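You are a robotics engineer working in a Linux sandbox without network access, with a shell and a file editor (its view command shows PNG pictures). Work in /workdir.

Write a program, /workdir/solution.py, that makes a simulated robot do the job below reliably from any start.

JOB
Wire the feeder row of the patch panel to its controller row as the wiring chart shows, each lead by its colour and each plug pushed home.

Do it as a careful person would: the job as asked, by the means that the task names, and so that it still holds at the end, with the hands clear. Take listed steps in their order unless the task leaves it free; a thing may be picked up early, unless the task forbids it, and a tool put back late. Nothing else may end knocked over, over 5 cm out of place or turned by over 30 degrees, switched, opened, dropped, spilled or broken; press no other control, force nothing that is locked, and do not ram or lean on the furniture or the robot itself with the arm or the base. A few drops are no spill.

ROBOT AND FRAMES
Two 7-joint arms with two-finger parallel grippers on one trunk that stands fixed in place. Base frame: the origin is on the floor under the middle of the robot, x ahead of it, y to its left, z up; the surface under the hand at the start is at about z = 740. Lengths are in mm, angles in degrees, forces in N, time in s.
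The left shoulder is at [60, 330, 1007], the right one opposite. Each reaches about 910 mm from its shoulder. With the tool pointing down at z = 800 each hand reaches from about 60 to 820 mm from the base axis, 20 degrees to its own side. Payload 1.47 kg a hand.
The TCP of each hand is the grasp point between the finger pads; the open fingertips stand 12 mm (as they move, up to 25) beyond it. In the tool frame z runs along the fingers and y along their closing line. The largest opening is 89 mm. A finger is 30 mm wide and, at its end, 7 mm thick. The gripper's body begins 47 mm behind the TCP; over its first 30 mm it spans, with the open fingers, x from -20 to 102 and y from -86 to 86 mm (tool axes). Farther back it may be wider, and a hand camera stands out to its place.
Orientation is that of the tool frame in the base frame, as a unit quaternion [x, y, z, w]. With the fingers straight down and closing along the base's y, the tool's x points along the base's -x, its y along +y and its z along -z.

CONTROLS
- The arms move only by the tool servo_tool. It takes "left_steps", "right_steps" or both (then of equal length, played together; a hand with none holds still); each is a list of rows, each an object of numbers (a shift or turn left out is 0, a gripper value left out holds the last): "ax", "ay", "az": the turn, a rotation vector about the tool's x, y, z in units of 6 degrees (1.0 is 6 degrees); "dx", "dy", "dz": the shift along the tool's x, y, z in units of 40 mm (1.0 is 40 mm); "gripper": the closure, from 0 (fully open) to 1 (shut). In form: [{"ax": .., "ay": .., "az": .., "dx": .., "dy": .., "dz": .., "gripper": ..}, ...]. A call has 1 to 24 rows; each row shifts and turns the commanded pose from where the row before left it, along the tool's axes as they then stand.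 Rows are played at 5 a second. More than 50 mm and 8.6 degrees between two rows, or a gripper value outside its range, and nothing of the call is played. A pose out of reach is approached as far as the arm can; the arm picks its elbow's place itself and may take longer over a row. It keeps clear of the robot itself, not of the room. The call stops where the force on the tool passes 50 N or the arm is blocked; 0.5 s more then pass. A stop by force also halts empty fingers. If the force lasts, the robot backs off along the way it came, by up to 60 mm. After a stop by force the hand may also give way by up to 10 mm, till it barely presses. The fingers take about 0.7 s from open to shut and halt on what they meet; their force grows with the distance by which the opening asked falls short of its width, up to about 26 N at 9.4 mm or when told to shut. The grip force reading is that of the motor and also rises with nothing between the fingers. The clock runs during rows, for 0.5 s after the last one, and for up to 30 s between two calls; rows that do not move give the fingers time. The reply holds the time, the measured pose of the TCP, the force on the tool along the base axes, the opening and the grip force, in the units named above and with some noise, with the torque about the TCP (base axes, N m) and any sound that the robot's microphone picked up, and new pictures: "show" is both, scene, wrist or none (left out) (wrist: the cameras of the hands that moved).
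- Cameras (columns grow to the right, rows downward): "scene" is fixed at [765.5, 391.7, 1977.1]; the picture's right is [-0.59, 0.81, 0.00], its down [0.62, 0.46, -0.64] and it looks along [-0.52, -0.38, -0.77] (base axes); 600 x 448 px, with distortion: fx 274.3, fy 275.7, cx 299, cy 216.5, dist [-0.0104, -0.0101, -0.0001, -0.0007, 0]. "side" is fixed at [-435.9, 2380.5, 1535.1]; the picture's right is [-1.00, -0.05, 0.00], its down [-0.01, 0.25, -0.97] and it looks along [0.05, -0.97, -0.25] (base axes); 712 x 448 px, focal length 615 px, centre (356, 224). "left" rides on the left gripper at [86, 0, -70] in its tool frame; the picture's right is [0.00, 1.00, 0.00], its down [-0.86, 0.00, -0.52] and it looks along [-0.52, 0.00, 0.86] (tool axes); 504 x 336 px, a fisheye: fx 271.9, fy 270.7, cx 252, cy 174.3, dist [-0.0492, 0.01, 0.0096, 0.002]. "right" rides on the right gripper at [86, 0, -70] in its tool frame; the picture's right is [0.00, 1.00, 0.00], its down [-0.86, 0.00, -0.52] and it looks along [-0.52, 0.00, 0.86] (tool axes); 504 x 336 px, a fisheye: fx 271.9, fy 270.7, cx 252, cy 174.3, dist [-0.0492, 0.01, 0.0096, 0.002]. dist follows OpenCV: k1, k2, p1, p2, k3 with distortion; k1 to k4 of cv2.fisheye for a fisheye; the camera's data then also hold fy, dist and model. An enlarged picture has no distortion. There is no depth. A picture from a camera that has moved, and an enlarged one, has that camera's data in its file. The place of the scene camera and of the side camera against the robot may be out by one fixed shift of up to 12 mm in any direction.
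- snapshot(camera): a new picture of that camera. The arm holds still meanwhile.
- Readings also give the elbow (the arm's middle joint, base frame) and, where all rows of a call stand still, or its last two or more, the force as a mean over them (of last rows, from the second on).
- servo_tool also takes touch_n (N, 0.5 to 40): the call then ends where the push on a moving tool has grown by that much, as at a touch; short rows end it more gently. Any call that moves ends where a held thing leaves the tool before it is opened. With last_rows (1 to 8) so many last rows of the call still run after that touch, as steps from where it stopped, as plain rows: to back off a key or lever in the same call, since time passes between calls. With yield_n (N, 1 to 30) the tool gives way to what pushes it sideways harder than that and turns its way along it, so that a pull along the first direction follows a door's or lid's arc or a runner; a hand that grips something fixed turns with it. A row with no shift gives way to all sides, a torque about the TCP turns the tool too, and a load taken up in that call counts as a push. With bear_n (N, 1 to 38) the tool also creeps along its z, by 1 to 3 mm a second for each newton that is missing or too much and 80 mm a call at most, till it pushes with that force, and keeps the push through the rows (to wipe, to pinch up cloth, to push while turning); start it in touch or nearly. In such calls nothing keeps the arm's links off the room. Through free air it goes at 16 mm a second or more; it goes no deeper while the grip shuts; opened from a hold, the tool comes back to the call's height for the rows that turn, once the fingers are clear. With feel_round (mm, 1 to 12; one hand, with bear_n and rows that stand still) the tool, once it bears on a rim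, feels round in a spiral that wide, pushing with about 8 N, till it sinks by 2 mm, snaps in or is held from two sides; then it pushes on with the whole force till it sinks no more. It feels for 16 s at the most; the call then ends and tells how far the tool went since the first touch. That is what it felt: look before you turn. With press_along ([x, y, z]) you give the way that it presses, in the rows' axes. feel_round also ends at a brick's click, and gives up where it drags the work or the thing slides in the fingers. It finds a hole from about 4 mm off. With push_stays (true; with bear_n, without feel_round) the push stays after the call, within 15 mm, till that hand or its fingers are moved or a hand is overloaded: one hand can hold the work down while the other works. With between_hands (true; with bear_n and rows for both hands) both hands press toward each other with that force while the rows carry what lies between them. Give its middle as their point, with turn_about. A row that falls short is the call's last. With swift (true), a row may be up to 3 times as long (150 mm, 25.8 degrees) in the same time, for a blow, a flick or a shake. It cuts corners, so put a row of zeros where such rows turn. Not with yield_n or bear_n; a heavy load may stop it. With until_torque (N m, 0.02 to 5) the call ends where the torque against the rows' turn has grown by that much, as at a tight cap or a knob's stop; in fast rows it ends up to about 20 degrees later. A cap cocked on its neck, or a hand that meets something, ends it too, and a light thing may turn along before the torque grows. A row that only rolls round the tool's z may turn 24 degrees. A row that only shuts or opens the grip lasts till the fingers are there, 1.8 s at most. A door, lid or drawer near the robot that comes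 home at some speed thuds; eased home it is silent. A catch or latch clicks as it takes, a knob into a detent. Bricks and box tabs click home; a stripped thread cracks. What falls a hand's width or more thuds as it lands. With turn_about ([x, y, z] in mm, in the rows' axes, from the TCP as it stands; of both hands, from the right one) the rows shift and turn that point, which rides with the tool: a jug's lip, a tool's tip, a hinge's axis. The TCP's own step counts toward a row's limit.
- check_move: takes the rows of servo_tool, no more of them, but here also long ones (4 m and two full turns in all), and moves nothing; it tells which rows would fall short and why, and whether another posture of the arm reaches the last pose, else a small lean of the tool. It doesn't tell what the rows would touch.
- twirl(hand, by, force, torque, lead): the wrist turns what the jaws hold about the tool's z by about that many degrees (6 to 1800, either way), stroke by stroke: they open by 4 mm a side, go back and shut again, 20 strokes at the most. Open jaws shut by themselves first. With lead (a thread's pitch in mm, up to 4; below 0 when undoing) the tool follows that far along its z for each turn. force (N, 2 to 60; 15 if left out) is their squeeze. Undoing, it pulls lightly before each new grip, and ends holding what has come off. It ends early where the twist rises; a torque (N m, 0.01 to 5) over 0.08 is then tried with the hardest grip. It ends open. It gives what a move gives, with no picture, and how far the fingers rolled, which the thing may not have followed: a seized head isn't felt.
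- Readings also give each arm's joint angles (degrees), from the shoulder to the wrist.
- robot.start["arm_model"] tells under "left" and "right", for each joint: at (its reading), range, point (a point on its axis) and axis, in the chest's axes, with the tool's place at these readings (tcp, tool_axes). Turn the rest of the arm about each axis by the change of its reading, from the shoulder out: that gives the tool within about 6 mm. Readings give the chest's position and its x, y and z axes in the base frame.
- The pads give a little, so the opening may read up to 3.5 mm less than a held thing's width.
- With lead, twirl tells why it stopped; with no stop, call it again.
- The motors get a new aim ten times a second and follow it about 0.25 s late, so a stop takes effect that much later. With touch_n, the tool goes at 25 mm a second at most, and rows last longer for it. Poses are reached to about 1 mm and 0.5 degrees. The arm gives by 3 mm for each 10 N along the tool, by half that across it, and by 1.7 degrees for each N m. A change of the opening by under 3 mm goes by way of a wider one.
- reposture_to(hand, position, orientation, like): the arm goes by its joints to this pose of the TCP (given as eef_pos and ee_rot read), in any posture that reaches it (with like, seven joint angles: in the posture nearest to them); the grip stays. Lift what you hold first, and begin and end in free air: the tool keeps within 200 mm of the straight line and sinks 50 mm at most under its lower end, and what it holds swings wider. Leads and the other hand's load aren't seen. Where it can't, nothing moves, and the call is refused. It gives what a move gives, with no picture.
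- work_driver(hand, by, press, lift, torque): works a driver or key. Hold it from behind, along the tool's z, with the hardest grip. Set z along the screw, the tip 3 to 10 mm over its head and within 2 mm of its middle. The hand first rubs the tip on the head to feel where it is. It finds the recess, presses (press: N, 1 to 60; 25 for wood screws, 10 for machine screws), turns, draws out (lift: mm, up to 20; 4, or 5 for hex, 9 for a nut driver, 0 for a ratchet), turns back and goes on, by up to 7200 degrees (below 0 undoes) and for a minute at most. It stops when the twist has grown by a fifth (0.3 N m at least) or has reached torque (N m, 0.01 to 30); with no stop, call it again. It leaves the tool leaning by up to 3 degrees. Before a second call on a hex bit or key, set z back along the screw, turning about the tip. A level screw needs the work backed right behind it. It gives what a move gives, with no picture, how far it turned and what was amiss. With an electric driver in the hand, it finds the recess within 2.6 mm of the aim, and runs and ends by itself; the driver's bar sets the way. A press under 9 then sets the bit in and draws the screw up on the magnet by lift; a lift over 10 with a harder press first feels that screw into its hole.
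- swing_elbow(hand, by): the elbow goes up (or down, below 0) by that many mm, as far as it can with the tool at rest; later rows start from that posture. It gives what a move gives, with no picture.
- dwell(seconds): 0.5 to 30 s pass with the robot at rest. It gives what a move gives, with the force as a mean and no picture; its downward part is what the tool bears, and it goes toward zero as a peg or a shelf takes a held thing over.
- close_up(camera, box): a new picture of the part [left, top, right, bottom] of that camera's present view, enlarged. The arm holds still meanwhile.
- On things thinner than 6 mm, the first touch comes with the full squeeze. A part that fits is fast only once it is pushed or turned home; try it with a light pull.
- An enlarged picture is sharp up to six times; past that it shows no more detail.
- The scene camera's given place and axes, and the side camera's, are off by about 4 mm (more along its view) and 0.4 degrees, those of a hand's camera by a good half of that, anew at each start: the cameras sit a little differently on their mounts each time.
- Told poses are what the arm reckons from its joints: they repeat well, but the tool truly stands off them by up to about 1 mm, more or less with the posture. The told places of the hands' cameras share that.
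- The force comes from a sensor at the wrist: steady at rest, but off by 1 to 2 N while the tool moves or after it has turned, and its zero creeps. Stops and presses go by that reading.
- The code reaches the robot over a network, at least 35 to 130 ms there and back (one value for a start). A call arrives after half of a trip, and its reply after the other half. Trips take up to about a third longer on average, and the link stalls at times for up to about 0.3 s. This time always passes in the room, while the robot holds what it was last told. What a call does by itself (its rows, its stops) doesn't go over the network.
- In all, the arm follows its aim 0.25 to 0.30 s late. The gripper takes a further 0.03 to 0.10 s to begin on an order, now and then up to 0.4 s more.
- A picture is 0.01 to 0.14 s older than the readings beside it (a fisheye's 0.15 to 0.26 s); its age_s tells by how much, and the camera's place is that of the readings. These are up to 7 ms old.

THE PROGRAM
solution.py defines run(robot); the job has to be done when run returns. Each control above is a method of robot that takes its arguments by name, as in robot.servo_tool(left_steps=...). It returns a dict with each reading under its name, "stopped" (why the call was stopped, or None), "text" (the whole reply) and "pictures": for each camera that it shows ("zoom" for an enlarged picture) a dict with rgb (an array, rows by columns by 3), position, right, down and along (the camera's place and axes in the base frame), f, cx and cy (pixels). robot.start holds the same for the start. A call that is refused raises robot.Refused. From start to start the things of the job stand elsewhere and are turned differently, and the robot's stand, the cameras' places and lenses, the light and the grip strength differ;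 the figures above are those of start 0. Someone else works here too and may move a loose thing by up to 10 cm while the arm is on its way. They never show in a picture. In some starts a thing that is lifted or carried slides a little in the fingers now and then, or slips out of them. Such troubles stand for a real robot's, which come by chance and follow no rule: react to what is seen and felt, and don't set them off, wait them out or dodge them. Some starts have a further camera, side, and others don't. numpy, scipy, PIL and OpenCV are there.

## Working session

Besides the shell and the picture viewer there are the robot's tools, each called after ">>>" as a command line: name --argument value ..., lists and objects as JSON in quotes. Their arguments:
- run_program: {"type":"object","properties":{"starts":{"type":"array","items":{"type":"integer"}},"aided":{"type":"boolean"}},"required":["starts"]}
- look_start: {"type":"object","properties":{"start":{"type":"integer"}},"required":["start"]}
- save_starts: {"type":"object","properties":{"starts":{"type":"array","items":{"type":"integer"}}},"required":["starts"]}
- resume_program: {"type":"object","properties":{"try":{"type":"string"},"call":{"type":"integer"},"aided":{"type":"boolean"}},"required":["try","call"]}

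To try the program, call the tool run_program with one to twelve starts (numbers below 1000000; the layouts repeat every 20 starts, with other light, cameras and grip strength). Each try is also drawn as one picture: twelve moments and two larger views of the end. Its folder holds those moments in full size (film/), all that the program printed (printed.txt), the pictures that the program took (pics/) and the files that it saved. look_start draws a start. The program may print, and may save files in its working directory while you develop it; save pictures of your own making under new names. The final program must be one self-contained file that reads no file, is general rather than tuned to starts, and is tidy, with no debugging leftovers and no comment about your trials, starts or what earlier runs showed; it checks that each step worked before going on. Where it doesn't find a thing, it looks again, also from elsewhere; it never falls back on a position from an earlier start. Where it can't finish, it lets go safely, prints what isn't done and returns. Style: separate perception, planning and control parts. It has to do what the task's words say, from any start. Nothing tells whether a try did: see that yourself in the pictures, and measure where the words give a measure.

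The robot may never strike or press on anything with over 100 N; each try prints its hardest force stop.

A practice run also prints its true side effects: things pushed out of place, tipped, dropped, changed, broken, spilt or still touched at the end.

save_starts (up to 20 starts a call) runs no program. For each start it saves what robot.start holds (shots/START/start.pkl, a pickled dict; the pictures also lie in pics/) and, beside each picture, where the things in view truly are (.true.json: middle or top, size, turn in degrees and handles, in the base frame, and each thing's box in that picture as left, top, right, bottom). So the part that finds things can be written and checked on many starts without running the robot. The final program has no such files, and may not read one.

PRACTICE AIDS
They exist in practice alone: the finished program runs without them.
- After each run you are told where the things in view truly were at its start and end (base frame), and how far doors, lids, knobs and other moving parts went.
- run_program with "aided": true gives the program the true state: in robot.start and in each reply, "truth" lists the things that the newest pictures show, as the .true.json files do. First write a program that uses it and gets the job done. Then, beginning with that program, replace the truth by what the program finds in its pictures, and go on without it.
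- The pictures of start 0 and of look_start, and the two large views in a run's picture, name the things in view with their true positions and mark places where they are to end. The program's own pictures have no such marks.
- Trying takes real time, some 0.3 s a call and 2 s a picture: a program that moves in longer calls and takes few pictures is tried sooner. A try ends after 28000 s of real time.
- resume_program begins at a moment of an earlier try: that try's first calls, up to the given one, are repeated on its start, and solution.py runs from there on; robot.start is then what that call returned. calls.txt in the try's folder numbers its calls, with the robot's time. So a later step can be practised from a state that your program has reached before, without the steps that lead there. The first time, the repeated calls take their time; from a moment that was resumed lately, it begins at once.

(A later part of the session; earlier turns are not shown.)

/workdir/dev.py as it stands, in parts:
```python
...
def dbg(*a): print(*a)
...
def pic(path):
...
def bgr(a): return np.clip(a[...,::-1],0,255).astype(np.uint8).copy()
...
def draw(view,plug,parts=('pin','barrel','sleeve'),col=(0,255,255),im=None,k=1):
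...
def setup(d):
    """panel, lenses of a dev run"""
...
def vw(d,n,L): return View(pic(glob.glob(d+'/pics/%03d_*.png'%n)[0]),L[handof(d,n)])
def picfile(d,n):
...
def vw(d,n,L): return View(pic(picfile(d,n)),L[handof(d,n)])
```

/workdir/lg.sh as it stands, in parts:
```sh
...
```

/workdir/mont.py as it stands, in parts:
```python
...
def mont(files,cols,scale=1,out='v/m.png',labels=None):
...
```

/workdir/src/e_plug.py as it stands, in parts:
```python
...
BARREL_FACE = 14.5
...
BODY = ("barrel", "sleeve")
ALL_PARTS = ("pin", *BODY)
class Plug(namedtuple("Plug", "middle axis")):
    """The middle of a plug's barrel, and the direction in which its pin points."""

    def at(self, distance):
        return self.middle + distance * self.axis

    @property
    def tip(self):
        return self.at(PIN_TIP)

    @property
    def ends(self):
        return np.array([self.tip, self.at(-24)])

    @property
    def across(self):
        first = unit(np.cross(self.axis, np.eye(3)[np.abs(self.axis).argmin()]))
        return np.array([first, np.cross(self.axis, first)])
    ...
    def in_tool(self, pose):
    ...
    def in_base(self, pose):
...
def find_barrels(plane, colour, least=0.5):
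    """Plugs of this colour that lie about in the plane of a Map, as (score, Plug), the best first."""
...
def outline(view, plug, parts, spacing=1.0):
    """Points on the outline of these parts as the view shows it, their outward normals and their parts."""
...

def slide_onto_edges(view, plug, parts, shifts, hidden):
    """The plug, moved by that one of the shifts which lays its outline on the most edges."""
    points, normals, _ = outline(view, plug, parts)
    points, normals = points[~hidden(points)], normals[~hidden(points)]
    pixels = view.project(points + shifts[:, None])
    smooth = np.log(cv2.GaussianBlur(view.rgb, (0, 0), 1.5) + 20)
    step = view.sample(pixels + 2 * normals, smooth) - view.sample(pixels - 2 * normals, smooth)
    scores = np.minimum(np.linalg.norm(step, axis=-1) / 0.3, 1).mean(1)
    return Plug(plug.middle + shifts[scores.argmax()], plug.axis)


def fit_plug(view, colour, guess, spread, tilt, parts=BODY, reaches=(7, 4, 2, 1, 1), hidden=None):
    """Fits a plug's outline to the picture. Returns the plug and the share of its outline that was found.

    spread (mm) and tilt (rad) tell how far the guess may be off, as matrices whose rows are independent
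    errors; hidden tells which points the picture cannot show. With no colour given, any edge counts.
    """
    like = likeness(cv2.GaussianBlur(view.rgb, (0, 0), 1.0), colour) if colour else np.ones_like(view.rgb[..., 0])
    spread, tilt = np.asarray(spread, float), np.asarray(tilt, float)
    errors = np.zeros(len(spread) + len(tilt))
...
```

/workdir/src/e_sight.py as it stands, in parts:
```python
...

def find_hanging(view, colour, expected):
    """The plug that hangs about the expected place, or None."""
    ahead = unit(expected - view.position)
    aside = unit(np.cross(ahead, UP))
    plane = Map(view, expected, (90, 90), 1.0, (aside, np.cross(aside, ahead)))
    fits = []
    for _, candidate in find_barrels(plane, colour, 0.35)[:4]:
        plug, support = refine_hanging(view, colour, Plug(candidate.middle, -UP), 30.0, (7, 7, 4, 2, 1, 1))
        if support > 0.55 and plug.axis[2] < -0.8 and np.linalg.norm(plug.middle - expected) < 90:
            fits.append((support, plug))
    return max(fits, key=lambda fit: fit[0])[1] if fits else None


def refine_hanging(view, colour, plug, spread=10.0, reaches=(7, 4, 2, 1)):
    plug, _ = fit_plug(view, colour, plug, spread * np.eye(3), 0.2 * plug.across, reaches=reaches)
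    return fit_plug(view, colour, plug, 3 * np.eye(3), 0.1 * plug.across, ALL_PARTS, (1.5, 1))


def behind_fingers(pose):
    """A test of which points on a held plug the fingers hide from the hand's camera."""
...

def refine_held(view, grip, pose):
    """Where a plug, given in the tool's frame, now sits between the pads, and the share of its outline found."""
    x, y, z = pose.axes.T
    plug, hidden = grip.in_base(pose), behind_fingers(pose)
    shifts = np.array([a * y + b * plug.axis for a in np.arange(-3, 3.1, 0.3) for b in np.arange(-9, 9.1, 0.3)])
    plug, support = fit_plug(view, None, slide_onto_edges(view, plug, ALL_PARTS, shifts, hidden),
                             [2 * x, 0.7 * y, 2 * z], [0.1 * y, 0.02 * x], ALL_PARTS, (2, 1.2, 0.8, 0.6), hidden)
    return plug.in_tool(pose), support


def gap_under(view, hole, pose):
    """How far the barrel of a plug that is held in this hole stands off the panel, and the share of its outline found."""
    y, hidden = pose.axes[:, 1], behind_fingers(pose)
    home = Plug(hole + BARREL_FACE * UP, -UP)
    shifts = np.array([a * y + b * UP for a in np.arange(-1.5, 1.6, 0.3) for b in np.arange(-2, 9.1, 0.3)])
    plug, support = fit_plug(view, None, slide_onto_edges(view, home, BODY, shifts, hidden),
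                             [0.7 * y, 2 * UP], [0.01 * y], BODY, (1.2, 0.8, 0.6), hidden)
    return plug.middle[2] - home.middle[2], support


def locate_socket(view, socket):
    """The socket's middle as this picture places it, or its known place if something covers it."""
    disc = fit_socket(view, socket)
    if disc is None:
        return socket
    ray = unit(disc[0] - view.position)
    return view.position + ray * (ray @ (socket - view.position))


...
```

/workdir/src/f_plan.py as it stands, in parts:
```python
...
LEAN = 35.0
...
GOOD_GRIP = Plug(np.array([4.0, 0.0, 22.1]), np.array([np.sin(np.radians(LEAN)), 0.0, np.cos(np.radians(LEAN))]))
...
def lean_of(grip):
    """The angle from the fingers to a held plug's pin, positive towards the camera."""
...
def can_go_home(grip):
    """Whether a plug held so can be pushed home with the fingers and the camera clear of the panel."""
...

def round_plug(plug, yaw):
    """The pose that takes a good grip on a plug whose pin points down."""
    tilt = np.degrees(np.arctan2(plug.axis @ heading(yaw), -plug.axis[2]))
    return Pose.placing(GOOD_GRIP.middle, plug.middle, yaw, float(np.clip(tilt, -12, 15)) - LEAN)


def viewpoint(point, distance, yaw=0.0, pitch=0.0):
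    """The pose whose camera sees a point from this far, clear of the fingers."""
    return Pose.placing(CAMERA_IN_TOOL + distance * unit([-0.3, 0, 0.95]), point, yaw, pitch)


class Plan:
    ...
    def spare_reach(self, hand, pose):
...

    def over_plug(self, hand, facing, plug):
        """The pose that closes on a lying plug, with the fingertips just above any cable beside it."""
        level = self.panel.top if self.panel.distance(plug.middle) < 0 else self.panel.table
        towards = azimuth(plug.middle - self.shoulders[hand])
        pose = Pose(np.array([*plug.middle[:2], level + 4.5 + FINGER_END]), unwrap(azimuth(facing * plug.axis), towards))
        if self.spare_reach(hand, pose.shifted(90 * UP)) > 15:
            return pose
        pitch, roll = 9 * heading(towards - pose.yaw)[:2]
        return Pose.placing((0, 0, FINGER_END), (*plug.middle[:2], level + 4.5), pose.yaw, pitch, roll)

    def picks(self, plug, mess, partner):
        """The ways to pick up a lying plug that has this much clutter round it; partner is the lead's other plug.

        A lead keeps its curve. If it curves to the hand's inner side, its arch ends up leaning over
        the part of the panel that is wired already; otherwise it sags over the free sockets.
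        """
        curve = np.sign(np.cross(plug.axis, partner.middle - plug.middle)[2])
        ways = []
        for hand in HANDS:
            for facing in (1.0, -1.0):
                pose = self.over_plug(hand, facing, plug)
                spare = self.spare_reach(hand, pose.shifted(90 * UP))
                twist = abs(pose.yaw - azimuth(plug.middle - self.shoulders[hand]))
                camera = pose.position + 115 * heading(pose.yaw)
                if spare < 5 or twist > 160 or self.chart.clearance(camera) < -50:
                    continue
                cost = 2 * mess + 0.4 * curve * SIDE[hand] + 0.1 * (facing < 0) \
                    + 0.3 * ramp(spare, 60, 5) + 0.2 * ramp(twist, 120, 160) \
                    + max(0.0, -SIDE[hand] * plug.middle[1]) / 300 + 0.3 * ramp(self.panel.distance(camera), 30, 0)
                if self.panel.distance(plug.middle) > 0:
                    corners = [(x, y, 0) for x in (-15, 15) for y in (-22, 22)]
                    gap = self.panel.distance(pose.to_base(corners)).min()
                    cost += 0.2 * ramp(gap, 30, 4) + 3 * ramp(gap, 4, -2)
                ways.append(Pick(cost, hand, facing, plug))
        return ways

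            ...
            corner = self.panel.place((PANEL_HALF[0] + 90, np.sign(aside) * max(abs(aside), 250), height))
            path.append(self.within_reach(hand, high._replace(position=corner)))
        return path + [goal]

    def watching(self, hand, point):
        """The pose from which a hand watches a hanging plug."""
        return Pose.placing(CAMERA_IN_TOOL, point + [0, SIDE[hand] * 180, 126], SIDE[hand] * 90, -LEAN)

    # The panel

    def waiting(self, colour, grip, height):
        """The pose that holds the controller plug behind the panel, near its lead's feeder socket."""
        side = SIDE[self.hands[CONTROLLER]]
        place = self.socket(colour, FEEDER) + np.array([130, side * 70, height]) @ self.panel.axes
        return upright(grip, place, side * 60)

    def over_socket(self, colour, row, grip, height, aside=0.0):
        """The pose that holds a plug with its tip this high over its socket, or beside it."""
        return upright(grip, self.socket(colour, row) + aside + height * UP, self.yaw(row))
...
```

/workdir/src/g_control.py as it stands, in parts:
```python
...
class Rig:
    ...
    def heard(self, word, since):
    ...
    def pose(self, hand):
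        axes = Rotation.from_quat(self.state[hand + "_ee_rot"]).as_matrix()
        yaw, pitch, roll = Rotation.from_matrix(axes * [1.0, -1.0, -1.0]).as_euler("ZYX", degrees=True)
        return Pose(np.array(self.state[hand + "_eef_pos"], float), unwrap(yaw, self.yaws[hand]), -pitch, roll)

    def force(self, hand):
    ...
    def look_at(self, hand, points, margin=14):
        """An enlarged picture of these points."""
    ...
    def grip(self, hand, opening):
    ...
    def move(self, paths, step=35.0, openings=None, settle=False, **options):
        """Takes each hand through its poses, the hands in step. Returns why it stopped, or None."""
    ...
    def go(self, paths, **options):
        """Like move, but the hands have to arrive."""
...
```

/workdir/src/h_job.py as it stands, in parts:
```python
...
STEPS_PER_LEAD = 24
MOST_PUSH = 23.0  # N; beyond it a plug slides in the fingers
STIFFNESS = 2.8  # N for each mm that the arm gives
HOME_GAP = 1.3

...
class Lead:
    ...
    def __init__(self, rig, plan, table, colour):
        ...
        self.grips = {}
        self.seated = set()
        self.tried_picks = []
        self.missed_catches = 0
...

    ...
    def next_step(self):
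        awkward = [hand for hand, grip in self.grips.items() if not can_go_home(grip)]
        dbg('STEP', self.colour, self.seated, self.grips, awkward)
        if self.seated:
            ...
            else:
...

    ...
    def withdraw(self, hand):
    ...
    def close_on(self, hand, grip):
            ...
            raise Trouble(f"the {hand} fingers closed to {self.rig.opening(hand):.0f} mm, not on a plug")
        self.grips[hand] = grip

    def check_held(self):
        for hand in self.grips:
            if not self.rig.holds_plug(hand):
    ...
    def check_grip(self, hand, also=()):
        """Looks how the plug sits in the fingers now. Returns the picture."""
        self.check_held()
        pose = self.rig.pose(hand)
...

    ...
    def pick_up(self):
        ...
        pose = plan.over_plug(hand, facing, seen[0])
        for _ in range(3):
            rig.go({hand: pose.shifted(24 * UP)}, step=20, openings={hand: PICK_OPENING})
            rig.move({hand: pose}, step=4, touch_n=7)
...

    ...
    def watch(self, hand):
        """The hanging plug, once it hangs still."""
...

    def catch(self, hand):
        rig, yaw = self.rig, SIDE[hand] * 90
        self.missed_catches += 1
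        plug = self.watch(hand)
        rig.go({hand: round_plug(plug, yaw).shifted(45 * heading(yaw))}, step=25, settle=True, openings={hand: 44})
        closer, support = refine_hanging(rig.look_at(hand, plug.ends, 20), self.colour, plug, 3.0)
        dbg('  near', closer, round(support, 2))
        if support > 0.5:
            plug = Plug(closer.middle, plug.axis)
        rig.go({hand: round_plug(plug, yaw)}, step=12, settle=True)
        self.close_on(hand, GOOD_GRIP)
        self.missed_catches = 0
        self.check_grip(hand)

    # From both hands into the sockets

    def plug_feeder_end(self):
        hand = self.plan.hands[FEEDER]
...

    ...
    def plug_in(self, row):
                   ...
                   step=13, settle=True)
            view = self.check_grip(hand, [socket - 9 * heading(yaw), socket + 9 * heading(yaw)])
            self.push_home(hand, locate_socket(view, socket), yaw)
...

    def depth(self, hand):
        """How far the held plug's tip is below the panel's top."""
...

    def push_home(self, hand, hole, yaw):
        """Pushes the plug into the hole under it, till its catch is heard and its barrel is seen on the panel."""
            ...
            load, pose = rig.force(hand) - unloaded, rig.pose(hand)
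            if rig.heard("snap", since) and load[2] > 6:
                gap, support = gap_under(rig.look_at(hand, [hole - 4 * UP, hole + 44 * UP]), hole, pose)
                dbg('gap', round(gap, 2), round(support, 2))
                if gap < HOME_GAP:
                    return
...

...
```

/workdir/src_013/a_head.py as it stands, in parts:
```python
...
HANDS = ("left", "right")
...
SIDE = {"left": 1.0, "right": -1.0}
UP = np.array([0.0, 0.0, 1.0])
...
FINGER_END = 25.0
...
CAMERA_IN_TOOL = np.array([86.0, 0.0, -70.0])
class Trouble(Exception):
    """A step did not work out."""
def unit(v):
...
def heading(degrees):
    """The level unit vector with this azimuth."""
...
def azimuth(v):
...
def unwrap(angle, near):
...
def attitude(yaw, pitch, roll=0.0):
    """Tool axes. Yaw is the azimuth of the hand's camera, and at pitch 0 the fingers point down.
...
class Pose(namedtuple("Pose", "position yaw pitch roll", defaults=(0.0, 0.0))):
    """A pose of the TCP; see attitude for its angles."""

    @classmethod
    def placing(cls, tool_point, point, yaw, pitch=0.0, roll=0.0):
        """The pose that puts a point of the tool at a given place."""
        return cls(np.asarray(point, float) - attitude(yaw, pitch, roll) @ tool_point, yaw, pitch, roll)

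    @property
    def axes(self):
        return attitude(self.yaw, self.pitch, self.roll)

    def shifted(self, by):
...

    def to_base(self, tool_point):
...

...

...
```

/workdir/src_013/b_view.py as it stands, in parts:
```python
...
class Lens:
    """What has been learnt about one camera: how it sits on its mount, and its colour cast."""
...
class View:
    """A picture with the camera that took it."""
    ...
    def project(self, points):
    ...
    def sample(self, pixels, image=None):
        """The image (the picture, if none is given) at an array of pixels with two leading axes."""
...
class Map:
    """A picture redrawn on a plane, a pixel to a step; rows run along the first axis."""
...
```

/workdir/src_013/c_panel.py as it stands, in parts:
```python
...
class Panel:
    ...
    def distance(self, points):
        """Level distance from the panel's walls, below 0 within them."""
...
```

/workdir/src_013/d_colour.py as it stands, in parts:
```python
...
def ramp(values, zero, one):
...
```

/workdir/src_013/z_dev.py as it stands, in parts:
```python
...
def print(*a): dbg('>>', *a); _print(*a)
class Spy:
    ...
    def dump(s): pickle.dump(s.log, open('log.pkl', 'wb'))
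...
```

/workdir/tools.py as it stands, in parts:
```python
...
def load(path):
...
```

```bash
cd /workdir && grep -A1 -E '^  #(41|42|43|46) ' runs/015_start29/dev.txt | cut -c1-260; ./lg.sh 15 29 blue | grep -E "pick|>>" | cut -c1-140;  for x in "35 green" "21 red" "30 green"; do ./lg.sh 15 $x | grep -A7 "lies in" | grep -E "pick|confirm" | cut -c1-125; done; python3 - <<'P'
from dev import *
ims=[cv2.imread(picfile(f'runs/015_start{s}',n)) for s,n in ((35,168),(21,375),(30,203),(29,40))]
mont(ims,4,0.6,'v/a.png',['35','21','30','29'])
P
```

```text
  #41 t=72.7 servo L n=4  p=[257.1, 281.4, 794.1] F=[-0.8, 5.3, 3.3] op=20.4 J=[0, -40, 23, 181, 23, 38, 14]
  #42 t=73.8 servo L n=6 {'touch_n': 7} p=[256.9, 281.6, 792.8] F=[0.0, -0.1, 0.1] op=20.4 J=[1, -39, 23, 181, 23, 38, 14]
       ["left hand out of reach, approached as far as the arm can: row 2 (row 2: the arm would meet the robot's body; short by 4.0 mm and 0.0 degrees)"]
  #43 t=75.3 servo L n=6 {'bear_n': 3} p=[256.9, 281.6, 791.7] F=[0.0, 0.0, 0.1] op=24.4 J=[1, -39, 23, 181, 23, 37, 14]
       ["left hand out of reach, approached as far as the arm can: row 1 (row 1: the arm would meet the robot's body; short by 0.0 mm and 0.0 degrees)"]
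--
  #46 t=79.1 servo L n=6 {'touch_n': 7} p=[256.3, 282.0, 784.8] F=[-0.1, -0.1, 0.1] op=20.4 J=[0, -36, 23, 181, 24, 35, 13]
       ["left hand out of reach, approached as far as the arm can: row 4 (row 4: the arm would meet the robot's body; short by 4.0 mm and 0.0 degrees)"]
38 pick left -1.0 [256.2 282.3 748.2] [-0.97 -0.24 0.04] [0.5 0.79 0.89 -0.24 -0.3 1.35 1.44]
52 >> blue lead: something lies in the fingers' way
59 pick left 1.0 [256.3 282.0 748.2] [-0.97 -0.24 0.05] [0.5 0.79 0.89 -0.24 -0.3 1.35 1.44]
186 confirm [648.5 303.7 748.4] [ 0.53 0.85 -0.03] 0.97 0.14
187 confirm [629.2 319.4 747.6] [ 0.67 0.74 -0.02] 0.96 0.12
188 confirm [630.8 264.8 747.6] [ 0.49 0.87 -0. ] 0.36 0.0
188 pick left 1.0 [629.2 319.4 747.6] [ 0.67 0.74 -0.02] [0.68 0.78 -0.16 0.16]
190 confirm [629.7 319.2 748.4] [0.66 0.75 0.02] 1.0 0.13
393 confirm [ 591.7 -289.7 748.2 ] [-0.1 -0.99 0.06] 0.98 0.11
394 confirm [ 616.3 -292.4 748.1] [-0.28 -0.96 0.07] 0.99 0.12
394 pick right -1.0 [ 591.7 -289.7 748.2 ] [-0.1 -0.99 0.06] [-0.18 -0.08 0.64 0.74]
396 confirm [ 592.5 -289.6 748.5] [-0.1 -0.99 -0.02] 1.0 0.13
221 confirm [562.1 283.4 747.4] [0.68 0.73 0.02] 0.98 0.17
222 confirm [578.7 266.2 748.7] [0.52 0.85 0.03] 0.94 0.18
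222 pick left 1.0 [562.1 283.4 747.4] [0.68 0.73 0.02] [-0.05 0.16 0.75 0.88]
224 confirm [563.0 283.6 748.1] [0.68 0.73 0.03] 0.97 0.18
```

View /workdir/v/a.png

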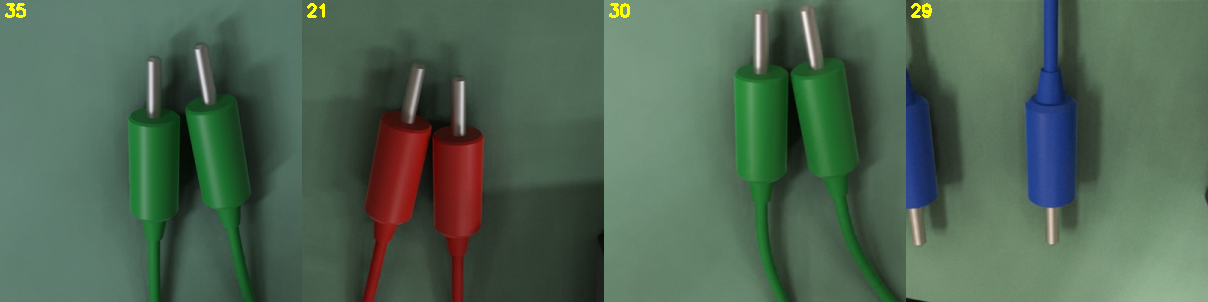

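```bash
cd /workdir && cat > t_h2.py <<'P'
from dev import *
def poseof(d,n,hand):
    log=pickle.load(open(d+'/log.pkl','rb')); st={}
    for k,name,kw,r in log:
        st.update(r)
        if k==n: break
    axes=Rotation.from_quat(st[hand+'_ee_rot']).as_matrix()
    y,p,r=Rotation.from_matrix(axes*[1.,-1,-1]).as_euler('ZYX',degrees=True)
    return Pose(np.array(st[hand+'_eef_pos']),y,-p,r)
if __name__=='__main__':
    d='runs/015_start28'; panel,L=setup(d); ims=[]
    for n in (493,495,502):
        v=vw(d,n,L); pose=poseof(d,n,'left')
        res=[]
        for lean in (35,20,0,-20,50):
            for t in (-6,0,6):
                ax=np.array([np.sin(np.radians(lean)),0,np.cos(np.radians(lean))]); m=np.array([1.8,0.4,20.]); m=m+t*unit(m-CAMERA_IN_TOOL)
                g,s=refine_held(v,Plug(m,ax),pose); g,s=refine_held(v,g,pose); res.append((s,g,lean,t))
        res.sort(key=lambda x:-x[0])
        for s,g,lean,t in res[:4]: print(n,lean,t,g.middle,round(lean_of(g),1),g.tip,round(s,2))
        ims.append(draw(v,res[0][1].in_base(pose),k=1))
    mont(ims,3,1.0,'v/a.png',['493','495','502'])
P
python3 t_h2.py
```

```text
493 20 6 [-0.59  0.69 24.58] 24.5 [11.87  0.15 51.87] 0.91
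493 35 6 [-1.4   0.66 24.76] 36.4 [16.39 -0.04 48.9 ] 0.86
493 50 6 [-1.72  0.63 25.38] 45.6 [19.7  -0.07 46.37] 0.76
493 35 -6 [ 5.08  0.19 15.38] 31.3 [20.68  0.15 41.  ] 0.75
495 35 6 [-2.16  0.52 25.09] 37.0 [15.87 -0.13 49.05] 0.89
495 50 6 [-2.15  0.55 25.05] 43.9 [18.67 -0.1  46.64] 0.86
495 20 6 [-0.41  0.53 23.81] 23.4 [11.51 -0.02 51.33] 0.82
495 20 0 [ 1.7   0.55 21.5 ] 20.2 [12.05 -0.1  49.65] 0.78
502 0 6 [-4.04  0.3  23.58] 5.8 [-1.   -0.13 53.42] 0.89
502 -20 0 [-0.38  0.06 24.34] -16.5 [-8.89  0.28 53.1 ] 0.86
502 -20 -6 [ 6.25  0.18 16.26] -20.1 [-4.07  0.19 44.43] 0.85
502 -20 6 [-5.52  0.4  32.14] -17.6 [-14.57   0.55  60.74] 0.79
```

View /workdir/v/a.png

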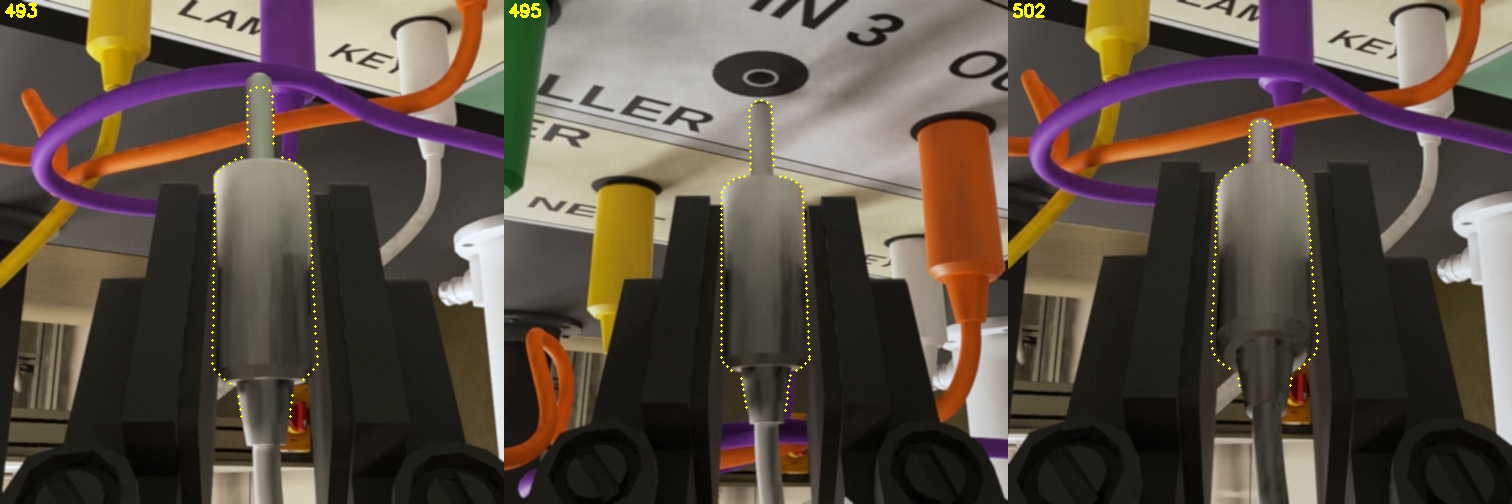

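```bash
cd /workdir && cat > t_ins.py <<'P'
from dev import *
def poses(d):
    log=pickle.load(open(d+'/log.pkl','rb')); st={}; out={}
    for k,name,kw,r in log:
        st.update(r); out[k]={}
        for h in HANDS:
            axes=Rotation.from_quat(st[h+'_ee_rot']).as_matrix()
            y,p,ro=Rotation.from_matrix(axes*[1.,-1,-1]).as_euler('ZYX',degrees=True)
            out[k][h]=Pose(np.array(st[h+'_eef_pos']),y,-p,ro)
    return out
def nums(x): return [float(v) for v in re.findall(r'-?\d+\.?\d*(?:e-?\d+)?',x)]
def collect(run):
    cases=[]
    for d in sorted(glob.glob(f'runs/{run:03d}_start*')):
        panel,L=setup(d); P=poses(d); n=0; held={h:[] for h in HANDS}; cur=None
        for x in open(d+'/dev.txt'):
            m=re.match(r'  #(\d+)',x)
            if m: n=int(m.group(1)); continue
            if x.startswith('STEP'): col=x.split()[1]
            if x.startswith('  near'): fresh=True
            if x.startswith('held'):
                hand=x.split()[1]; v=nums(x); mid=np.array(v[:3]); g=Plug(mid,unit(np.array(v[4:7])-mid))
                if fresh: held[hand]=[]; fresh=False
                held[hand].append(dict(n=n,file=picfile(d,n),pose=P[n][hand],grip=g,sup=v[-1]))
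            if x.startswith('hole'):
                hh=held[hand][-1]; tip=hh['pose'].to_base(hh['grip'].tip); S=panel.sockets.reshape(-1,3); k=np.linalg.norm(S-tip,axis=1).argmin()
                cur=dict(d=d,col=col,hand=hand,row=k//7,lens=L[hand],held=list(held[hand]),socket=S[k],hole=S[k]+nums(x)[:3],steps=[]); cases.append(cur)
            if x.startswith(('entered','felt','pushed')):
                v=nums(x); cur['steps'].append((x.split()[0],v[0],np.array(v[1:4]),np.array(v[4:7]),P[n][hand]))
            if x.startswith('gap'): cur['gap']=dict(file=picfile(d,n),pose=P[n][hand],val=nums(x)[0])
    return cases
if __name__=='__main__':
    C=collect(int(sys.argv[1])); pickle.dump([{**c,'lens':(c['lens'].mount,c['lens'].gain),'held':[{**h,'pose':tuple(h['pose']),'grip':tuple(h['grip'])} for h in c['held']],'steps':[(*s[:4],tuple(s[4])) for s in c['steps']],'gap':{**c['gap'],'pose':tuple(c['gap']['pose'])} if 'gap' in c else None} for c in C],open(f'ins{sys.argv[1]}.pkl','wb'))
    out=[]
    for c in C:
        if len(c['steps'])>1 and c['steps'][1][0]=='felt' and c['held'][-1]['sup']>0.5:
            yaw=c['held'][-1]['pose'].yaw; o=c['steps'][1][3]
            out.append(f"{c['d'][-2:]}{c['col'][:2]}{c['row']} d{c['steps'][0][1]:.1f} u{o@heading(yaw):.1f} v{o@heading(yaw+90):.1f}")
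    print(len(C),' | '.join(out))
P
python3 t_ins.py 15
```

```text
188 20bl0 d2.0 u0.4 v-0.1 | 20re0 d1.5 u0.0 v0.1 | 20ye0 d1.7 u-0.3 v0.2 | 20wh1 d0.4 u0.9 v-0.1 | 22wh0 d0.4 u0.2 v0.2 | 22ye0 d1.3 u-0.9 v-0.4 | 22or0 d1.0 u-0.8 v0.3 | 23gr1 d-0.5 u1.6 v-0.0 | 23gr1 d0.6 u-1.8 v-0.2 | 23ye1 d0.6 u-0.8 v0.1 | 23pu0 d-3.3 u5.0 v1.2 | 23wh1 d-0.3 u0.8 v-0.1 | 24or0 d1.1 u-0.1 v0.0 | 25ye0 d1.8 u-0.7 v0.1 | 25wh1 d0.9 u-0.0 v-0.5 | 26re0 d1.7 u-0.1 v-0.0 | 26gr0 d1.0 u0.2 v0.0 | 26or0 d1.3 u0.2 v0.1 | 26pu0 d0.9 u0.5 v0.0 | 27bl0 d1.5 u-1.2 v0.1 | 27re0 d1.6 u-0.2 v0.4 | 27gr0 d1.5 u-0.9 v0.2 | 27or0 d1.0 u-0.1 v0.0 | 27or1 d1.6 u-0.6 v0.0 | 27ye1 d-0.3 u3.2 v0.3 | 27pu0 d1.9 u-0.5 v-0.0 | 28re0 d1.9 u-1.4 v0.3 | 28gr1 d-1.5 u1.9 v0.2 | 28wh1 d-2.5 u1.9 v-5.2 | 29bl0 d0.9 u-0.1 v-0.4 | 29re0 d1.8 u-0.4 v0.4 | 29or1 d1.6 u-0.8 v0.2 | 29ye0 d1.9 u0.1 v0.1 | 29ye1 d0.5 u0.3 v0.2 | 29wh0 d1.3 u0.5 v0.1 | 30bl0 d0.9 u0.4 v0.2 | 30gr1 d1.4 u-0.2 v0.0 | 30or0 d1.2 u0.0 v-0.2 | 30ye0 d1.1 u0.2 v0.2 | 30pu0 d1.0 u0.5 v0.1 | 35re0 d2.1 u-1.7 v-0.0 | 35gr1 d1.2 u-1.3 v0.0 | 35or1 d-0.3 u1.5 v0.1 | 35wh0 d1.1 u0.5 v0.4
```

```bash
cd /workdir && cat > t_fit.py <<'P'
from dev import *
import time
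from multiprocessing import Pool
C=pickle.load(open('ins15.pkl','rb'))
def lens(c):
    L=Lens(); L.mount,L.gain=c['lens']; return L
def fitB(view,grip,pose,depths,sx=2,tilt=0.1,prior=0.0):
    x,y,z=pose.axes.T; plug,hidden=grip.in_base(pose),behind_fingers(pose); ray=unit(plug.middle-view.position)
    shifts=np.array([a*y+b*plug.axis for a in np.arange(-3,3.1,0.3) for b in np.arange(-9,9.1,0.3)])
    fits=[]
    for t in depths:
        g=slide_onto_edges(view,Plug(plug.middle+t*ray,plug.axis),ALL_PARTS,shifts,hidden)
        p,s=fit_plug(view,None,g,[sx*x,0.7*y,sx*z],[tilt*y,0.02*x],ALL_PARTS,(2,1.2,0.8,0.6),hidden)
        fits.append((s-prior*abs(t),p,s))
    _,p,s=max(fits,key=lambda f:f[0]); return p.in_tool(pose),s
def fitC(view,grip,pose,sx=3,tilt=0.1,reaches=(1.2,0.8,0.6,0.6)):
    x,y,z=pose.axes.T; plug,hidden=grip.in_base(pose),behind_fingers(pose); ray=unit(plug.middle-view.position)
    g=slide_onto_edges(view,plug,ALL_PARTS,np.array([a*y+b*plug.axis for a in np.arange(-3,3.1,0.3) for b in np.arange(-9,9.1,0.3)]),hidden)
    ray=unit(g.middle-view.position)
    g=slide_onto_edges(view,g,ALL_PARTS,np.array([a*ray+b*plug.axis for a in np.arange(-8,8.1,0.7) for b in np.arange(-3,3.1,0.2)]),hidden)
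    p,s=fit_plug(view,None,g,[sx*x,0.7*y,sx*z],[tilt*y,0.02*x],ALL_PARTS,reaches,hidden)
    return p.in_tool(pose),s
V={'old':refine_held,'B':lambda v,g,p:fitB(v,g,p,(-4,0,4),3),'B.05':lambda v,g,p:fitB(v,g,p,(-4,0,4),3,0.04),'C':fitC,'C.04':lambda v,g,p:fitC(v,g,p,3,0.04)}
def one(c):
    out={}; st=c['steps'][1] if c['steps'][1:] and c['steps'][1][0]=='felt' else c['steps'][0]; pose=Pose(*st[4])
    views=[View(pic(h['file']),lens(c)) for h in c['held']]
    for k,f in V.items():
        g=GOOD_GRIP
        for h,v in zip(c['held'],views):
            g2,s=f(v,g,Pose(*h['pose']))
            if s>0.5: g=g2
        out[k]=((pose.to_base(g.tip)-c['hole'])@heading(pose.yaw),lean_of(g),s)
    return out
if __name__=='__main__':
    S=[c for c in C if len(c['held'])==3 and c['held'][-1]['sup']>0.5 and c['steps'][1:] and c['steps'][1][1]>3.5]
    S=[c for i,c in enumerate(S) if c['steps'][1][0]=='felt' or i%3==0]
    t=time.time(); R=Pool(2).map(one,S); print(len(S),time.time()-t)
    felt=np.array([c['steps'][1][0]=='felt' for c in S])
    for k in V:
        a=np.array([r[k] for r in R]); print(k,'felt',a[felt,0].mean().round(2),a[felt,0].std().round(2),np.sort(np.abs(a[felt,0]))[-4:],'direct',a[~felt,0].mean().round(2),a[~felt,0].std().round(2),np.sort(np.abs(a[~felt,0]))[-3:],'lean',a[:,1].mean().round(1),a[:,1].std().round(1),'sup',a[:,2].mean().round(2),a[:,2].min().round(2))
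P
OMP_NUM_THREADS=1 timeout 560 python3 t_fit.py
```

```text
83 48.566486120224
old felt 0.14 1.15 [1.68 1.72 3.23 4.69] direct 0.15 0.53 [0.96 1.09 1.26] lean 36.9 1.7 sup 0.9 0.56
B felt -0.31 1.03 [1.92 2.07 2.31 3.47] direct -0.02 1.03 [1.68 2.27 4.01] lean 37.2 1.6 sup 0.91 0.78
B.05 felt -0.7 1.05 [2.37 2.38 2.51 3.74] direct -0.07 0.92 [1.69 2.19 2.36] lean 36.7 0.9 sup 0.91 0.76
C felt -0.6 0.75 [1.66 1.85 2.16 2.47] direct -0.2 0.73 [1.65 1.72 1.75] lean 37.2 1.3 sup 0.9 0.75
C.04 felt -0.69 0.91 [2.36 2.47 2.65 2.7 ] direct -0.17 0.73 [1.42 1.53 2.12] lean 36.7 0.9 sup 0.9 0.69
```

```bash
cd /workdir && cat > t_gap.py <<'P'
from dev import *
from multiprocessing import Pool
from t_fit import C,lens
def gB(view,hole,pose,colour,starts=(0,2,4),reaches=(2,1.2,0.8,0.6),parts=BODY,free=0.01):
    y,hidden=pose.axes[:,1],behind_fingers(pose); home=Plug(hole+BARREL_FACE*UP,-UP)
    fits=[fit_plug(view,colour,Plug(home.middle+s*UP,-UP),[0.7*y,2*UP,free*np.cross(y,UP)],[0.01*y],parts,reaches,hidden) for s in starts]
    p,s=max(fits,key=lambda f:f[1]); return p.middle[2]-home.middle[2],s
V={'old':lambda v,h,p,c:gap_under(v,h,p),'col':gB,'any':lambda v,h,p,c:gB(v,h,p,None),'anyfine':lambda v,h,p,c:gB(v,h,p,None,(-1,0,1,2,3,4),(0.8,0.6,0.6)),
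 'colfine':lambda v,h,p,c:gB(v,h,p,c,(-1,0.5,2,3.5),(1,0.6,0.6))}
def one(c):
    v=View(pic(c['gap']['file']),lens(c)); pose=Pose(*c['gap']['pose'])
    return {k:f(v,c['hole'],pose,c['col']) for k,f in V.items()}
if __name__=='__main__':
    S=[c for c in C if c['gap']]
    R=Pool(2).map(one,S)
    for k in V:
        a=np.array([r[k] for r in R]); print(k,a[:,0].mean().round(2),a[:,0].std().round(2),np.percentile(a[:,0],[0,3,25,50,75,97,100]),'sup',np.percentile(a[:,1],[0,10,50]))
    ims=[]
    for i in (4,5,20,33):
        c=S[i]; v=View(pic(c['gap']['file']),lens(c)); ims.append(draw(v,Plug(c['hole']+(BARREL_FACE+R[i]['old'][0])*UP,-UP),BODY)); print(R[i]['old'])
    mont(ims,4,0.7,'v/a.png',list('abcd'))
P
OMP_NUM_THREADS=1 timeout 560 python3 t_gap.py
```

```text
old -0.07 0.66 [-1.68 -1.19 -0.55 -0.06  0.45  1.05  1.24] sup [0.56 0.73 0.87]
col 0.17 0.44 [-1.   -0.49 -0.14  0.1   0.46  1.04  1.36] sup [0.   0.43 0.76]
any 0.16 0.47 [-1.17 -0.73 -0.15  0.1   0.5   1.04  1.47] sup [0.62 0.78 0.89]
anyfine 0.15 0.46 [-1.32 -0.8  -0.14  0.08  0.47  1.02  1.28] sup [0.7  0.78 0.91]
colfine 0.14 0.46 [-1.02 -0.74 -0.16  0.1   0.44  0.99  1.36] sup [0.   0.44 0.78]
(np.float64(0.9386757805709749), 0.90625)
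(np.float64(-0.8820167926404565), 0.7111111111111111)
(np.float64(0.5464063360370801), 0.9791666666666666)
(np.float64(-0.17776794423264164), 0.7384615384615385)
```

View /workdir/v/a.png

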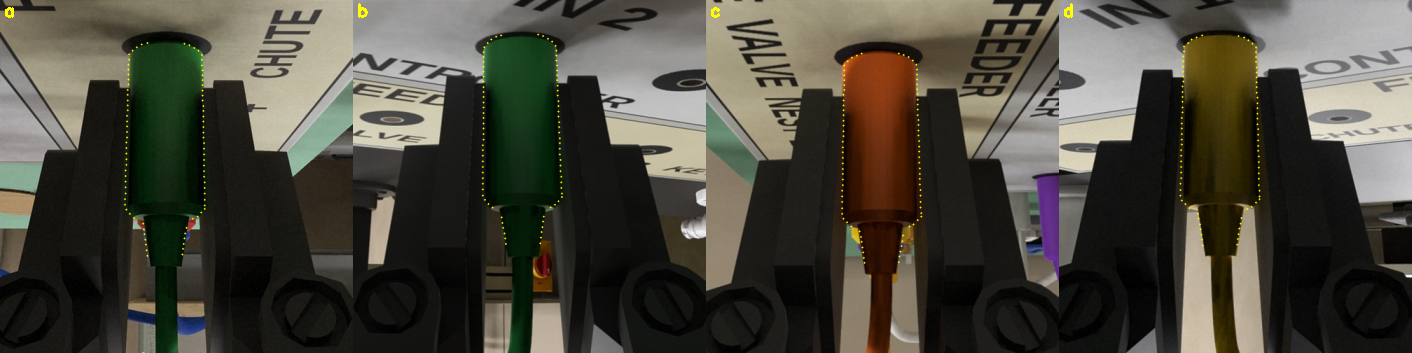

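```bash
cd /workdir && cp -r src src_015 && cat > ed.py <<'P'
def sub(p, old, new):
    t=open(p).read(); assert t.count(old)==1,(p,old,t.count(old)); open(p,'w').write(t.replace(old,new))
def between(p, a, b, new):
    t=open(p).read(); i=t.index(a); j=t.index(b,i) if b else len(t); open(p,'w').write(t[:i]+new+t[j:])
P
python3 - <<'P'
from ed import *
# geometry
sub('src/a_head.py','''    @property
    def axes(self):
        return attitude(self.yaw, self.pitch, self.roll)
''','''    @classmethod
    def with_axes(cls, position, axes, near_yaw):
        yaw, pitch, roll = Rotation.from_matrix(axes * [1.0, -1.0, -1.0]).as_euler("ZYX", degrees=True)
        return cls(np.asarray(position, float), unwrap(yaw, near_yaw), -pitch, roll)

    @property
    def axes(self):
        return attitude(self.yaw, self.pitch, self.roll)
''')
sub('src/g_control.py','''        yaw, pitch, roll = Rotation.from_matrix(axes * [1.0, -1.0, -1.0]).as_euler("ZYX", degrees=True)
        return Pose(np.array(self.state[hand + "_eef_pos"], float), unwrap(yaw, self.yaws[hand]), -pitch, roll)
''','''        return Pose.with_axes(self.state[hand + "_eef_pos"], axes, self.yaws[hand])
''')
# perception
between('src/e_plug.py','def slide_onto_edges(','def fit_plug(','''def slide_onto_edges(view, plug, first, second, hidden):
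    """The plug, moved by one shift out of each of two sets so that its outline lies on the most edges."""
    shifts = (first[:, None] + second).reshape(-1, 3)
    points, normals, _ = outline(view, plug, ALL_PARTS)
    points, normals = points[~hidden(points)], normals[~hidden(points)]
    pixels = view.project(points + shifts[:, None])
    smooth = np.log(cv2.GaussianBlur(view.rgb, (0, 0), 1.5) + 20)
    step = view.sample(pixels + 2 * normals, smooth) - view.sample(pixels - 2 * normals, smooth)
    scores = np.minimum(np.linalg.norm(step, axis=-1) / 0.3, 1).mean(1)
    return Plug(plug.middle + shifts[scores.argmax()], plug.axis)


''')
between('src/e_sight.py','def refine_held(','def locate_socket(','''def refine_held(view, grip, pose):
    """Where a plug, given in the tool's frame, now sits between the pads, and the share of its outline found."""
    def shifts(direction, most, step):
        return np.arange(-most, most + step / 2, step)[:, None] * direction

    x, y, z = pose.axes.T
    plug, hidden = grip.in_base(pose), behind_fingers(pose)
    plug = slide_onto_edges(view, plug, shifts(y, 3, 0.3), shifts(plug.axis, 9, 0.3), hidden)
    plug = slide_onto_edges(view, plug, shifts(unit(plug.middle - view.position), 8, 0.7), shifts(plug.axis, 3, 0.2), hidden)
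    plug, support = fit_plug(view, None, plug, [3 * x, 0.7 * y, 3 * z], [0.1 * y, 0.02 * x], ALL_PARTS,
                             (1.2, 0.8, 0.6, 0.6), hidden)
    return plug.in_tool(pose), support


def gap_under(view, hole, pose):
    """How far the barrel of a plug that is held in this hole stands off the panel."""
    y = pose.axes[:, 1]
    fits = [fit_plug(view, None, Plug(hole + (BARREL_FACE + gap) * UP, -UP), [0.7 * y, 2 * UP], [0.01 * y], BODY,
                     (2, 1.2, 0.8, 0.6), behind_fingers(pose)) for gap in (0, 2, 4)]
    plug, _ = max(fits, key=lambda fit: fit[1])
    return plug.at(BARREL_FACE)[2] - hole[2]


''')
between('src/e_sight.py','def find_hanging(','def refine_hanging(','''def find_hanging(view, colour, expected):
    """The plug that hangs about the expected place, upright or aslant, or None."""
    ahead = unit(expected - view.position)
    aside = unit(np.cross(ahead, UP))
    down = np.cross(ahead, aside)
    plane = Map(view, expected, (90, 90), 1.0, (aside, -down))
    fits = []
    for _, candidate in find_barrels(plane, colour, 0.35)[:4]:
        sideways, downward = candidate.axis @ aside, candidate.axis @ down
        aslant = unit(np.sign(downward) * sideways * aside + abs(downward) / down[2] * UP)
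        for axis in [-UP] + [aslant] * int(abs(aslant[2]) < 0.97):
            plug, support = refine_hanging(view, colour, Plug(candidate.middle, axis), 30.0, (7, 7, 4, 2, 1, 1))
            if support > 0.55 and plug.axis[2] < -0.45 and np.linalg.norm(plug.middle - expected) < 100:
                fits.append((support, plug))
    return max(fits, key=lambda fit: fit[0])[1] if fits else None


''')
# planning
between('src/f_plan.py','def round_plug(','def viewpoint(','''def round_plug(plug, yaw, follow=1.0):
    """The pose that takes a good grip on a plug whose pin points more or less down.

    The pads right a small sideways slant by themselves; the hand follows this share of the rest.
    """
    tilt = np.degrees(np.arcsin(plug.axis @ heading(yaw)))
    slant = np.degrees(np.arctan2(plug.axis @ heading(yaw + 90), -plug.axis[2]))
    roll = Rotation.from_rotvec(follow * (slant - np.clip(slant, -12, 12)) * heading(yaw), degrees=True)
    axes = roll.as_matrix() @ attitude(yaw, np.clip(tilt, -12, 15) - LEAN)
    return Pose.with_axes(plug.middle - axes @ GOOD_GRIP.middle, axes, yaw)


''')
between('src/f_plan.py','    def over_plug(','    def picks(','''    def over_plug(self, hand, facing, plug):
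        """The pose that closes on a lying plug, with the fingertips just above any cable beside it.

        The fingers lean outward at the end of the arm's reach, and inward close to the shoulder.
        """
        level = self.panel.top if self.panel.distance(plug.middle) < 0 else self.panel.table
        fingertips = (*plug.middle[:2], level + 4.5)
        outward = plug.middle - self.shoulders[hand]
        yaw = unwrap(azimuth(facing * plug.axis), azimuth(outward))
        far = self.spare_reach(hand, Pose.placing((0, 0, FINGER_END), fingertips, yaw).shifted(90 * UP)) < 15
        lean = 9.0 if far else -13 * ramp(np.hypot(*outward[:2]), 255, 205)
        return Pose.placing((0, 0, FINGER_END), fingertips, yaw, *(lean * heading(azimuth(outward) - yaw)[:2]))

''')
sub('src/f_plan.py','''    # The panel

''','''    def catching(self, hand, plug):
        """The pose that closes on a hanging plug."""
        poses = [round_plug(plug, SIDE[hand] * 90, follow) for follow in (1.0, 0.7, 0.4, 0.0)]
        return next((pose for pose in poses if self.spare_reach(hand, pose) > 15), poses[-1])

    # The panel

''')
# job
p='src/h_job.py'
sub(p,'HOME_GAP = 1.3','HOME_GAP = 1.5')
sub(p,'''        self.seated = set()
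        self.tried_picks''','''        self.spoilt_grips = set()
        self.seated = set()
        self.tried_picks''')
sub(p,'if not can_go_home(grip)]\n        dbg','if hand in self.spoilt_grips or not can_go_home(grip)]\n        dbg')
sub(p,'''        self.grips[hand] = grip

    def check_held''','''        self.grips[hand] = grip
        self.spoilt_grips.discard(hand)

    def check_held''')
sub(p,'''Returns the picture."""
        self.check_held()''','''Returns the picture and how well the plug shows in it."""
        self.check_held()''')
sub(p,'''            self.grips[hand] = grip
        return view
''','''            self.grips[hand] = grip
        return view, support
''')
sub(p,'for _ in range(3):\n            rig.go({hand: pose.shifted(24','for _ in range(4):\n            rig.go({hand: pose.shifted(24')
between(p,'    def catch(','    # From both hands','''    def catch(self, hand):
        rig, plan, back = self.rig, self.plan, np.array([0.0, SIDE[hand], 0.0])
        self.missed_catches += 1
        plug = self.watch(hand)
        if abs(plug.axis @ back) > 0.42:
            raise Trouble("its free plug hangs at a bad slant")
        rig.go({hand: plan.catching(hand, plug).shifted(45 * back)}, step=25, settle=True, openings={hand: 44})
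        closer, support = refine_hanging(rig.look_at(hand, plug.ends, 20), self.colour, plug, 3.0)
        dbg('  near', closer, round(support, 2))
        if support > 0.5:
            plug = Plug(closer.middle, plug.axis)
        rig.go({hand: plan.catching(hand, plug)}, step=12, settle=True)
        self.close_on(hand, GOOD_GRIP)
        self.missed_catches = 0
        self.check_grip(hand)

''')
between(p,'            view = self.check_grip(hand, [socket','    def depth(','''            view, _ = self.check_grip(hand, [socket - 9 * heading(yaw), socket + 9 * heading(yaw)])
            self.push_home(hand, locate_socket(view, socket), yaw)
        except Trouble:
            self.draw_out(row)
            raise
        self.seated.add(row)
        self.withdraw(hand)

    def draw_out(self, row):
        """Lifts a plug that did not go home, and judges whether it has to be gripped anew."""
        rig, hand = self.rig, self.plan.hands[row]
        self.failed_pushes[row] += 1
        self.check_held()
        pose = rig.pose(hand)
        rig.move({hand: pose.shifted(25 * UP)}, step=4)
        rig.move({hand: pose.shifted(110 * UP)}, step=25, settle=True)
        if self.check_grip(hand)[1] < 0.7 or self.failed_pushes[row] % 3 == 0:
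            self.spoilt_grips.add(hand)

''')
sub(p,'''            if rig.heard("snap", since) and load[2] > 6:
                gap, support = gap_under(rig.look_at(hand, [hole - 4 * UP, hole + 44 * UP]), hole, pose)
                dbg('gap', round(gap, 2), round(support, 2))
''','''            if rig.heard("snap", since) and load[2] > SEATING_PUSH:
                gap = gap_under(rig.look_at(hand, [hole - 4 * UP, hole + 44 * UP]), hole, pose)
                dbg('gap', round(gap, 2), 1)
''')
sub(p,'MOST_PUSH = 23.0','SEATING_PUSH = 12.0  # N\nMOST_PUSH = 23.0')
P
./mk.sh src/x_lim.py; cat > t_hang.py <<'P'
from dev import *
d='runs/015_start29'; panel,L=setup(d); st=np.array([panel.middle[0]+156,0,panel.table+85])
ns=[int(x) for x in re.findall(r'#(\d+) snapshot right',open(d+'/dev.txt').read()) if 196<int(x)<320]
for i,n in enumerate(ns):
    if i%3: continue
    sh=((0,0,20),(0,0,75),(30,-40,30))[i//3%3]; p=find_hanging(vw(d,n,L),'green',st+sh); print(n,p and (p.middle,p.axis))
P
python3 t_hang.py
```

```text
1486 solution.py
197 (array([458.59,  18.57, 832.27]), array([ 0.63, -0.09, -0.77]))
204 (array([458.42,  18.18, 830.23]), array([ 0.61, -0.05, -0.79]))
211 (array([456.46,  24.99, 828.46]), array([ 0.6 , -0.03, -0.8 ]))
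221 None
228 None
235 (array([458.33,   0.83, 827.86]), array([ 0.71,  0.03, -0.7 ]))
245 None
252 None
259 None
269 (array([461.04,  -0.61, 830.29]), array([ 0.66,  0.11, -0.75]))
276 None
283 (array([458.2 ,   5.57, 826.94]), array([ 0.72, -0.  , -0.7 ]))
293 None
300 None
307 None
317 (array([458.88,  14.04, 827.08]), array([ 0.63, -0.11, -0.77]))
```

```bash
cd /workdir && cat > t_hang2.py <<'P'
from dev import *
d='runs/015_start29'; panel,L=setup(d); st=np.array([panel.middle[0]+156,0,panel.table+85]); ims=[]
for n,sh in ((221,(0,0,20)),(245,(0,0,20)),(293,(0,0,20)),(276,(0,0,75))):
    view=vw(d,n,L); expected=st+sh
    ahead = unit(expected - view.position); aside = unit(np.cross(ahead, UP)); down = np.cross(ahead, aside)
    plane = Map(view, expected, (90, 90), 1.0, (aside, -down)); ims.append(bgr(plane.rgb))
    for sc, c in find_barrels(plane, 'green', 0.2)[:3]:
        s, dn = c.axis @ aside, c.axis @ down
        a = unit(np.sign(dn) * s * aside + abs(dn) / down[2] * UP)
        p,sup=refine_hanging(view, 'green', Plug(c.middle, a), 30.0, (7, 7, 4, 2, 1, 1)); print(n,round(sc,2),c.middle,a,'->',p.middle,p.axis,round(sup,2))
mont(ims,4,1.5,'v/a.png',list('abcd'))
P
python3 t_hang2.py
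```

```text
221 0.79 [462.39  -8.56 833.74] [ 0.73 -0.   -0.68] -> [459.72  -6.29 832.86] [ 0.72  0.03 -0.69] 0.47
221 0.58 [447.5   10.02 859.86] [-0.  0. -1.] -> [450.21   7.14 854.24] [-0.17 -0.01 -0.99] 0.32
245 0.91 [481.42 -11.01 830.5 ] [-0.53  0.   -0.85] -> [483.2   -7.31 830.25] [-0.59  0.05 -0.8 ] 0.46
245 0.54 [490.48  17.95 871.24] [-0.  0. -1.] -> [486.46   6.7  870.84] [ 0.11  0.03 -0.99] 0.34
245 0.51 [488.52  36.5  897.32] [-0.  0. -1.] -> [484.03  34.15 891.83] [ 0.14  0.   -0.99] 0.35
293 0.77 [469.36  -9.16 832.92] [ 0.21 -0.   -0.98] -> [468.65  -4.6  830.1 ] [ 0.24  0.02 -0.97] 0.42
293 0.56 [466.5    7.63 856.59] [-0.  0. -1.] -> [463.49  -3.18 867.76] [-0.12 -0.03 -0.99] 0.36
276 0.7 [462.25 -28.67 860.1 ] [ 0.82 -0.01 -0.58] -> [460.25 -13.05 843.31] [ 0.8  -0.01 -0.6 ] 0.47
276 0.53 [446.38  -9.56 887.08] [-0.  0. -1.] -> [443.91   0.26 891.5 ] [-0.15  0.04 -0.99] 0.29
276 0.43 [418.79  52.24 974.56] [-0.  0. -1.] -> [421.72  56.78 969.8 ] [-0.03  0.03 -1.  ] 0.33
```

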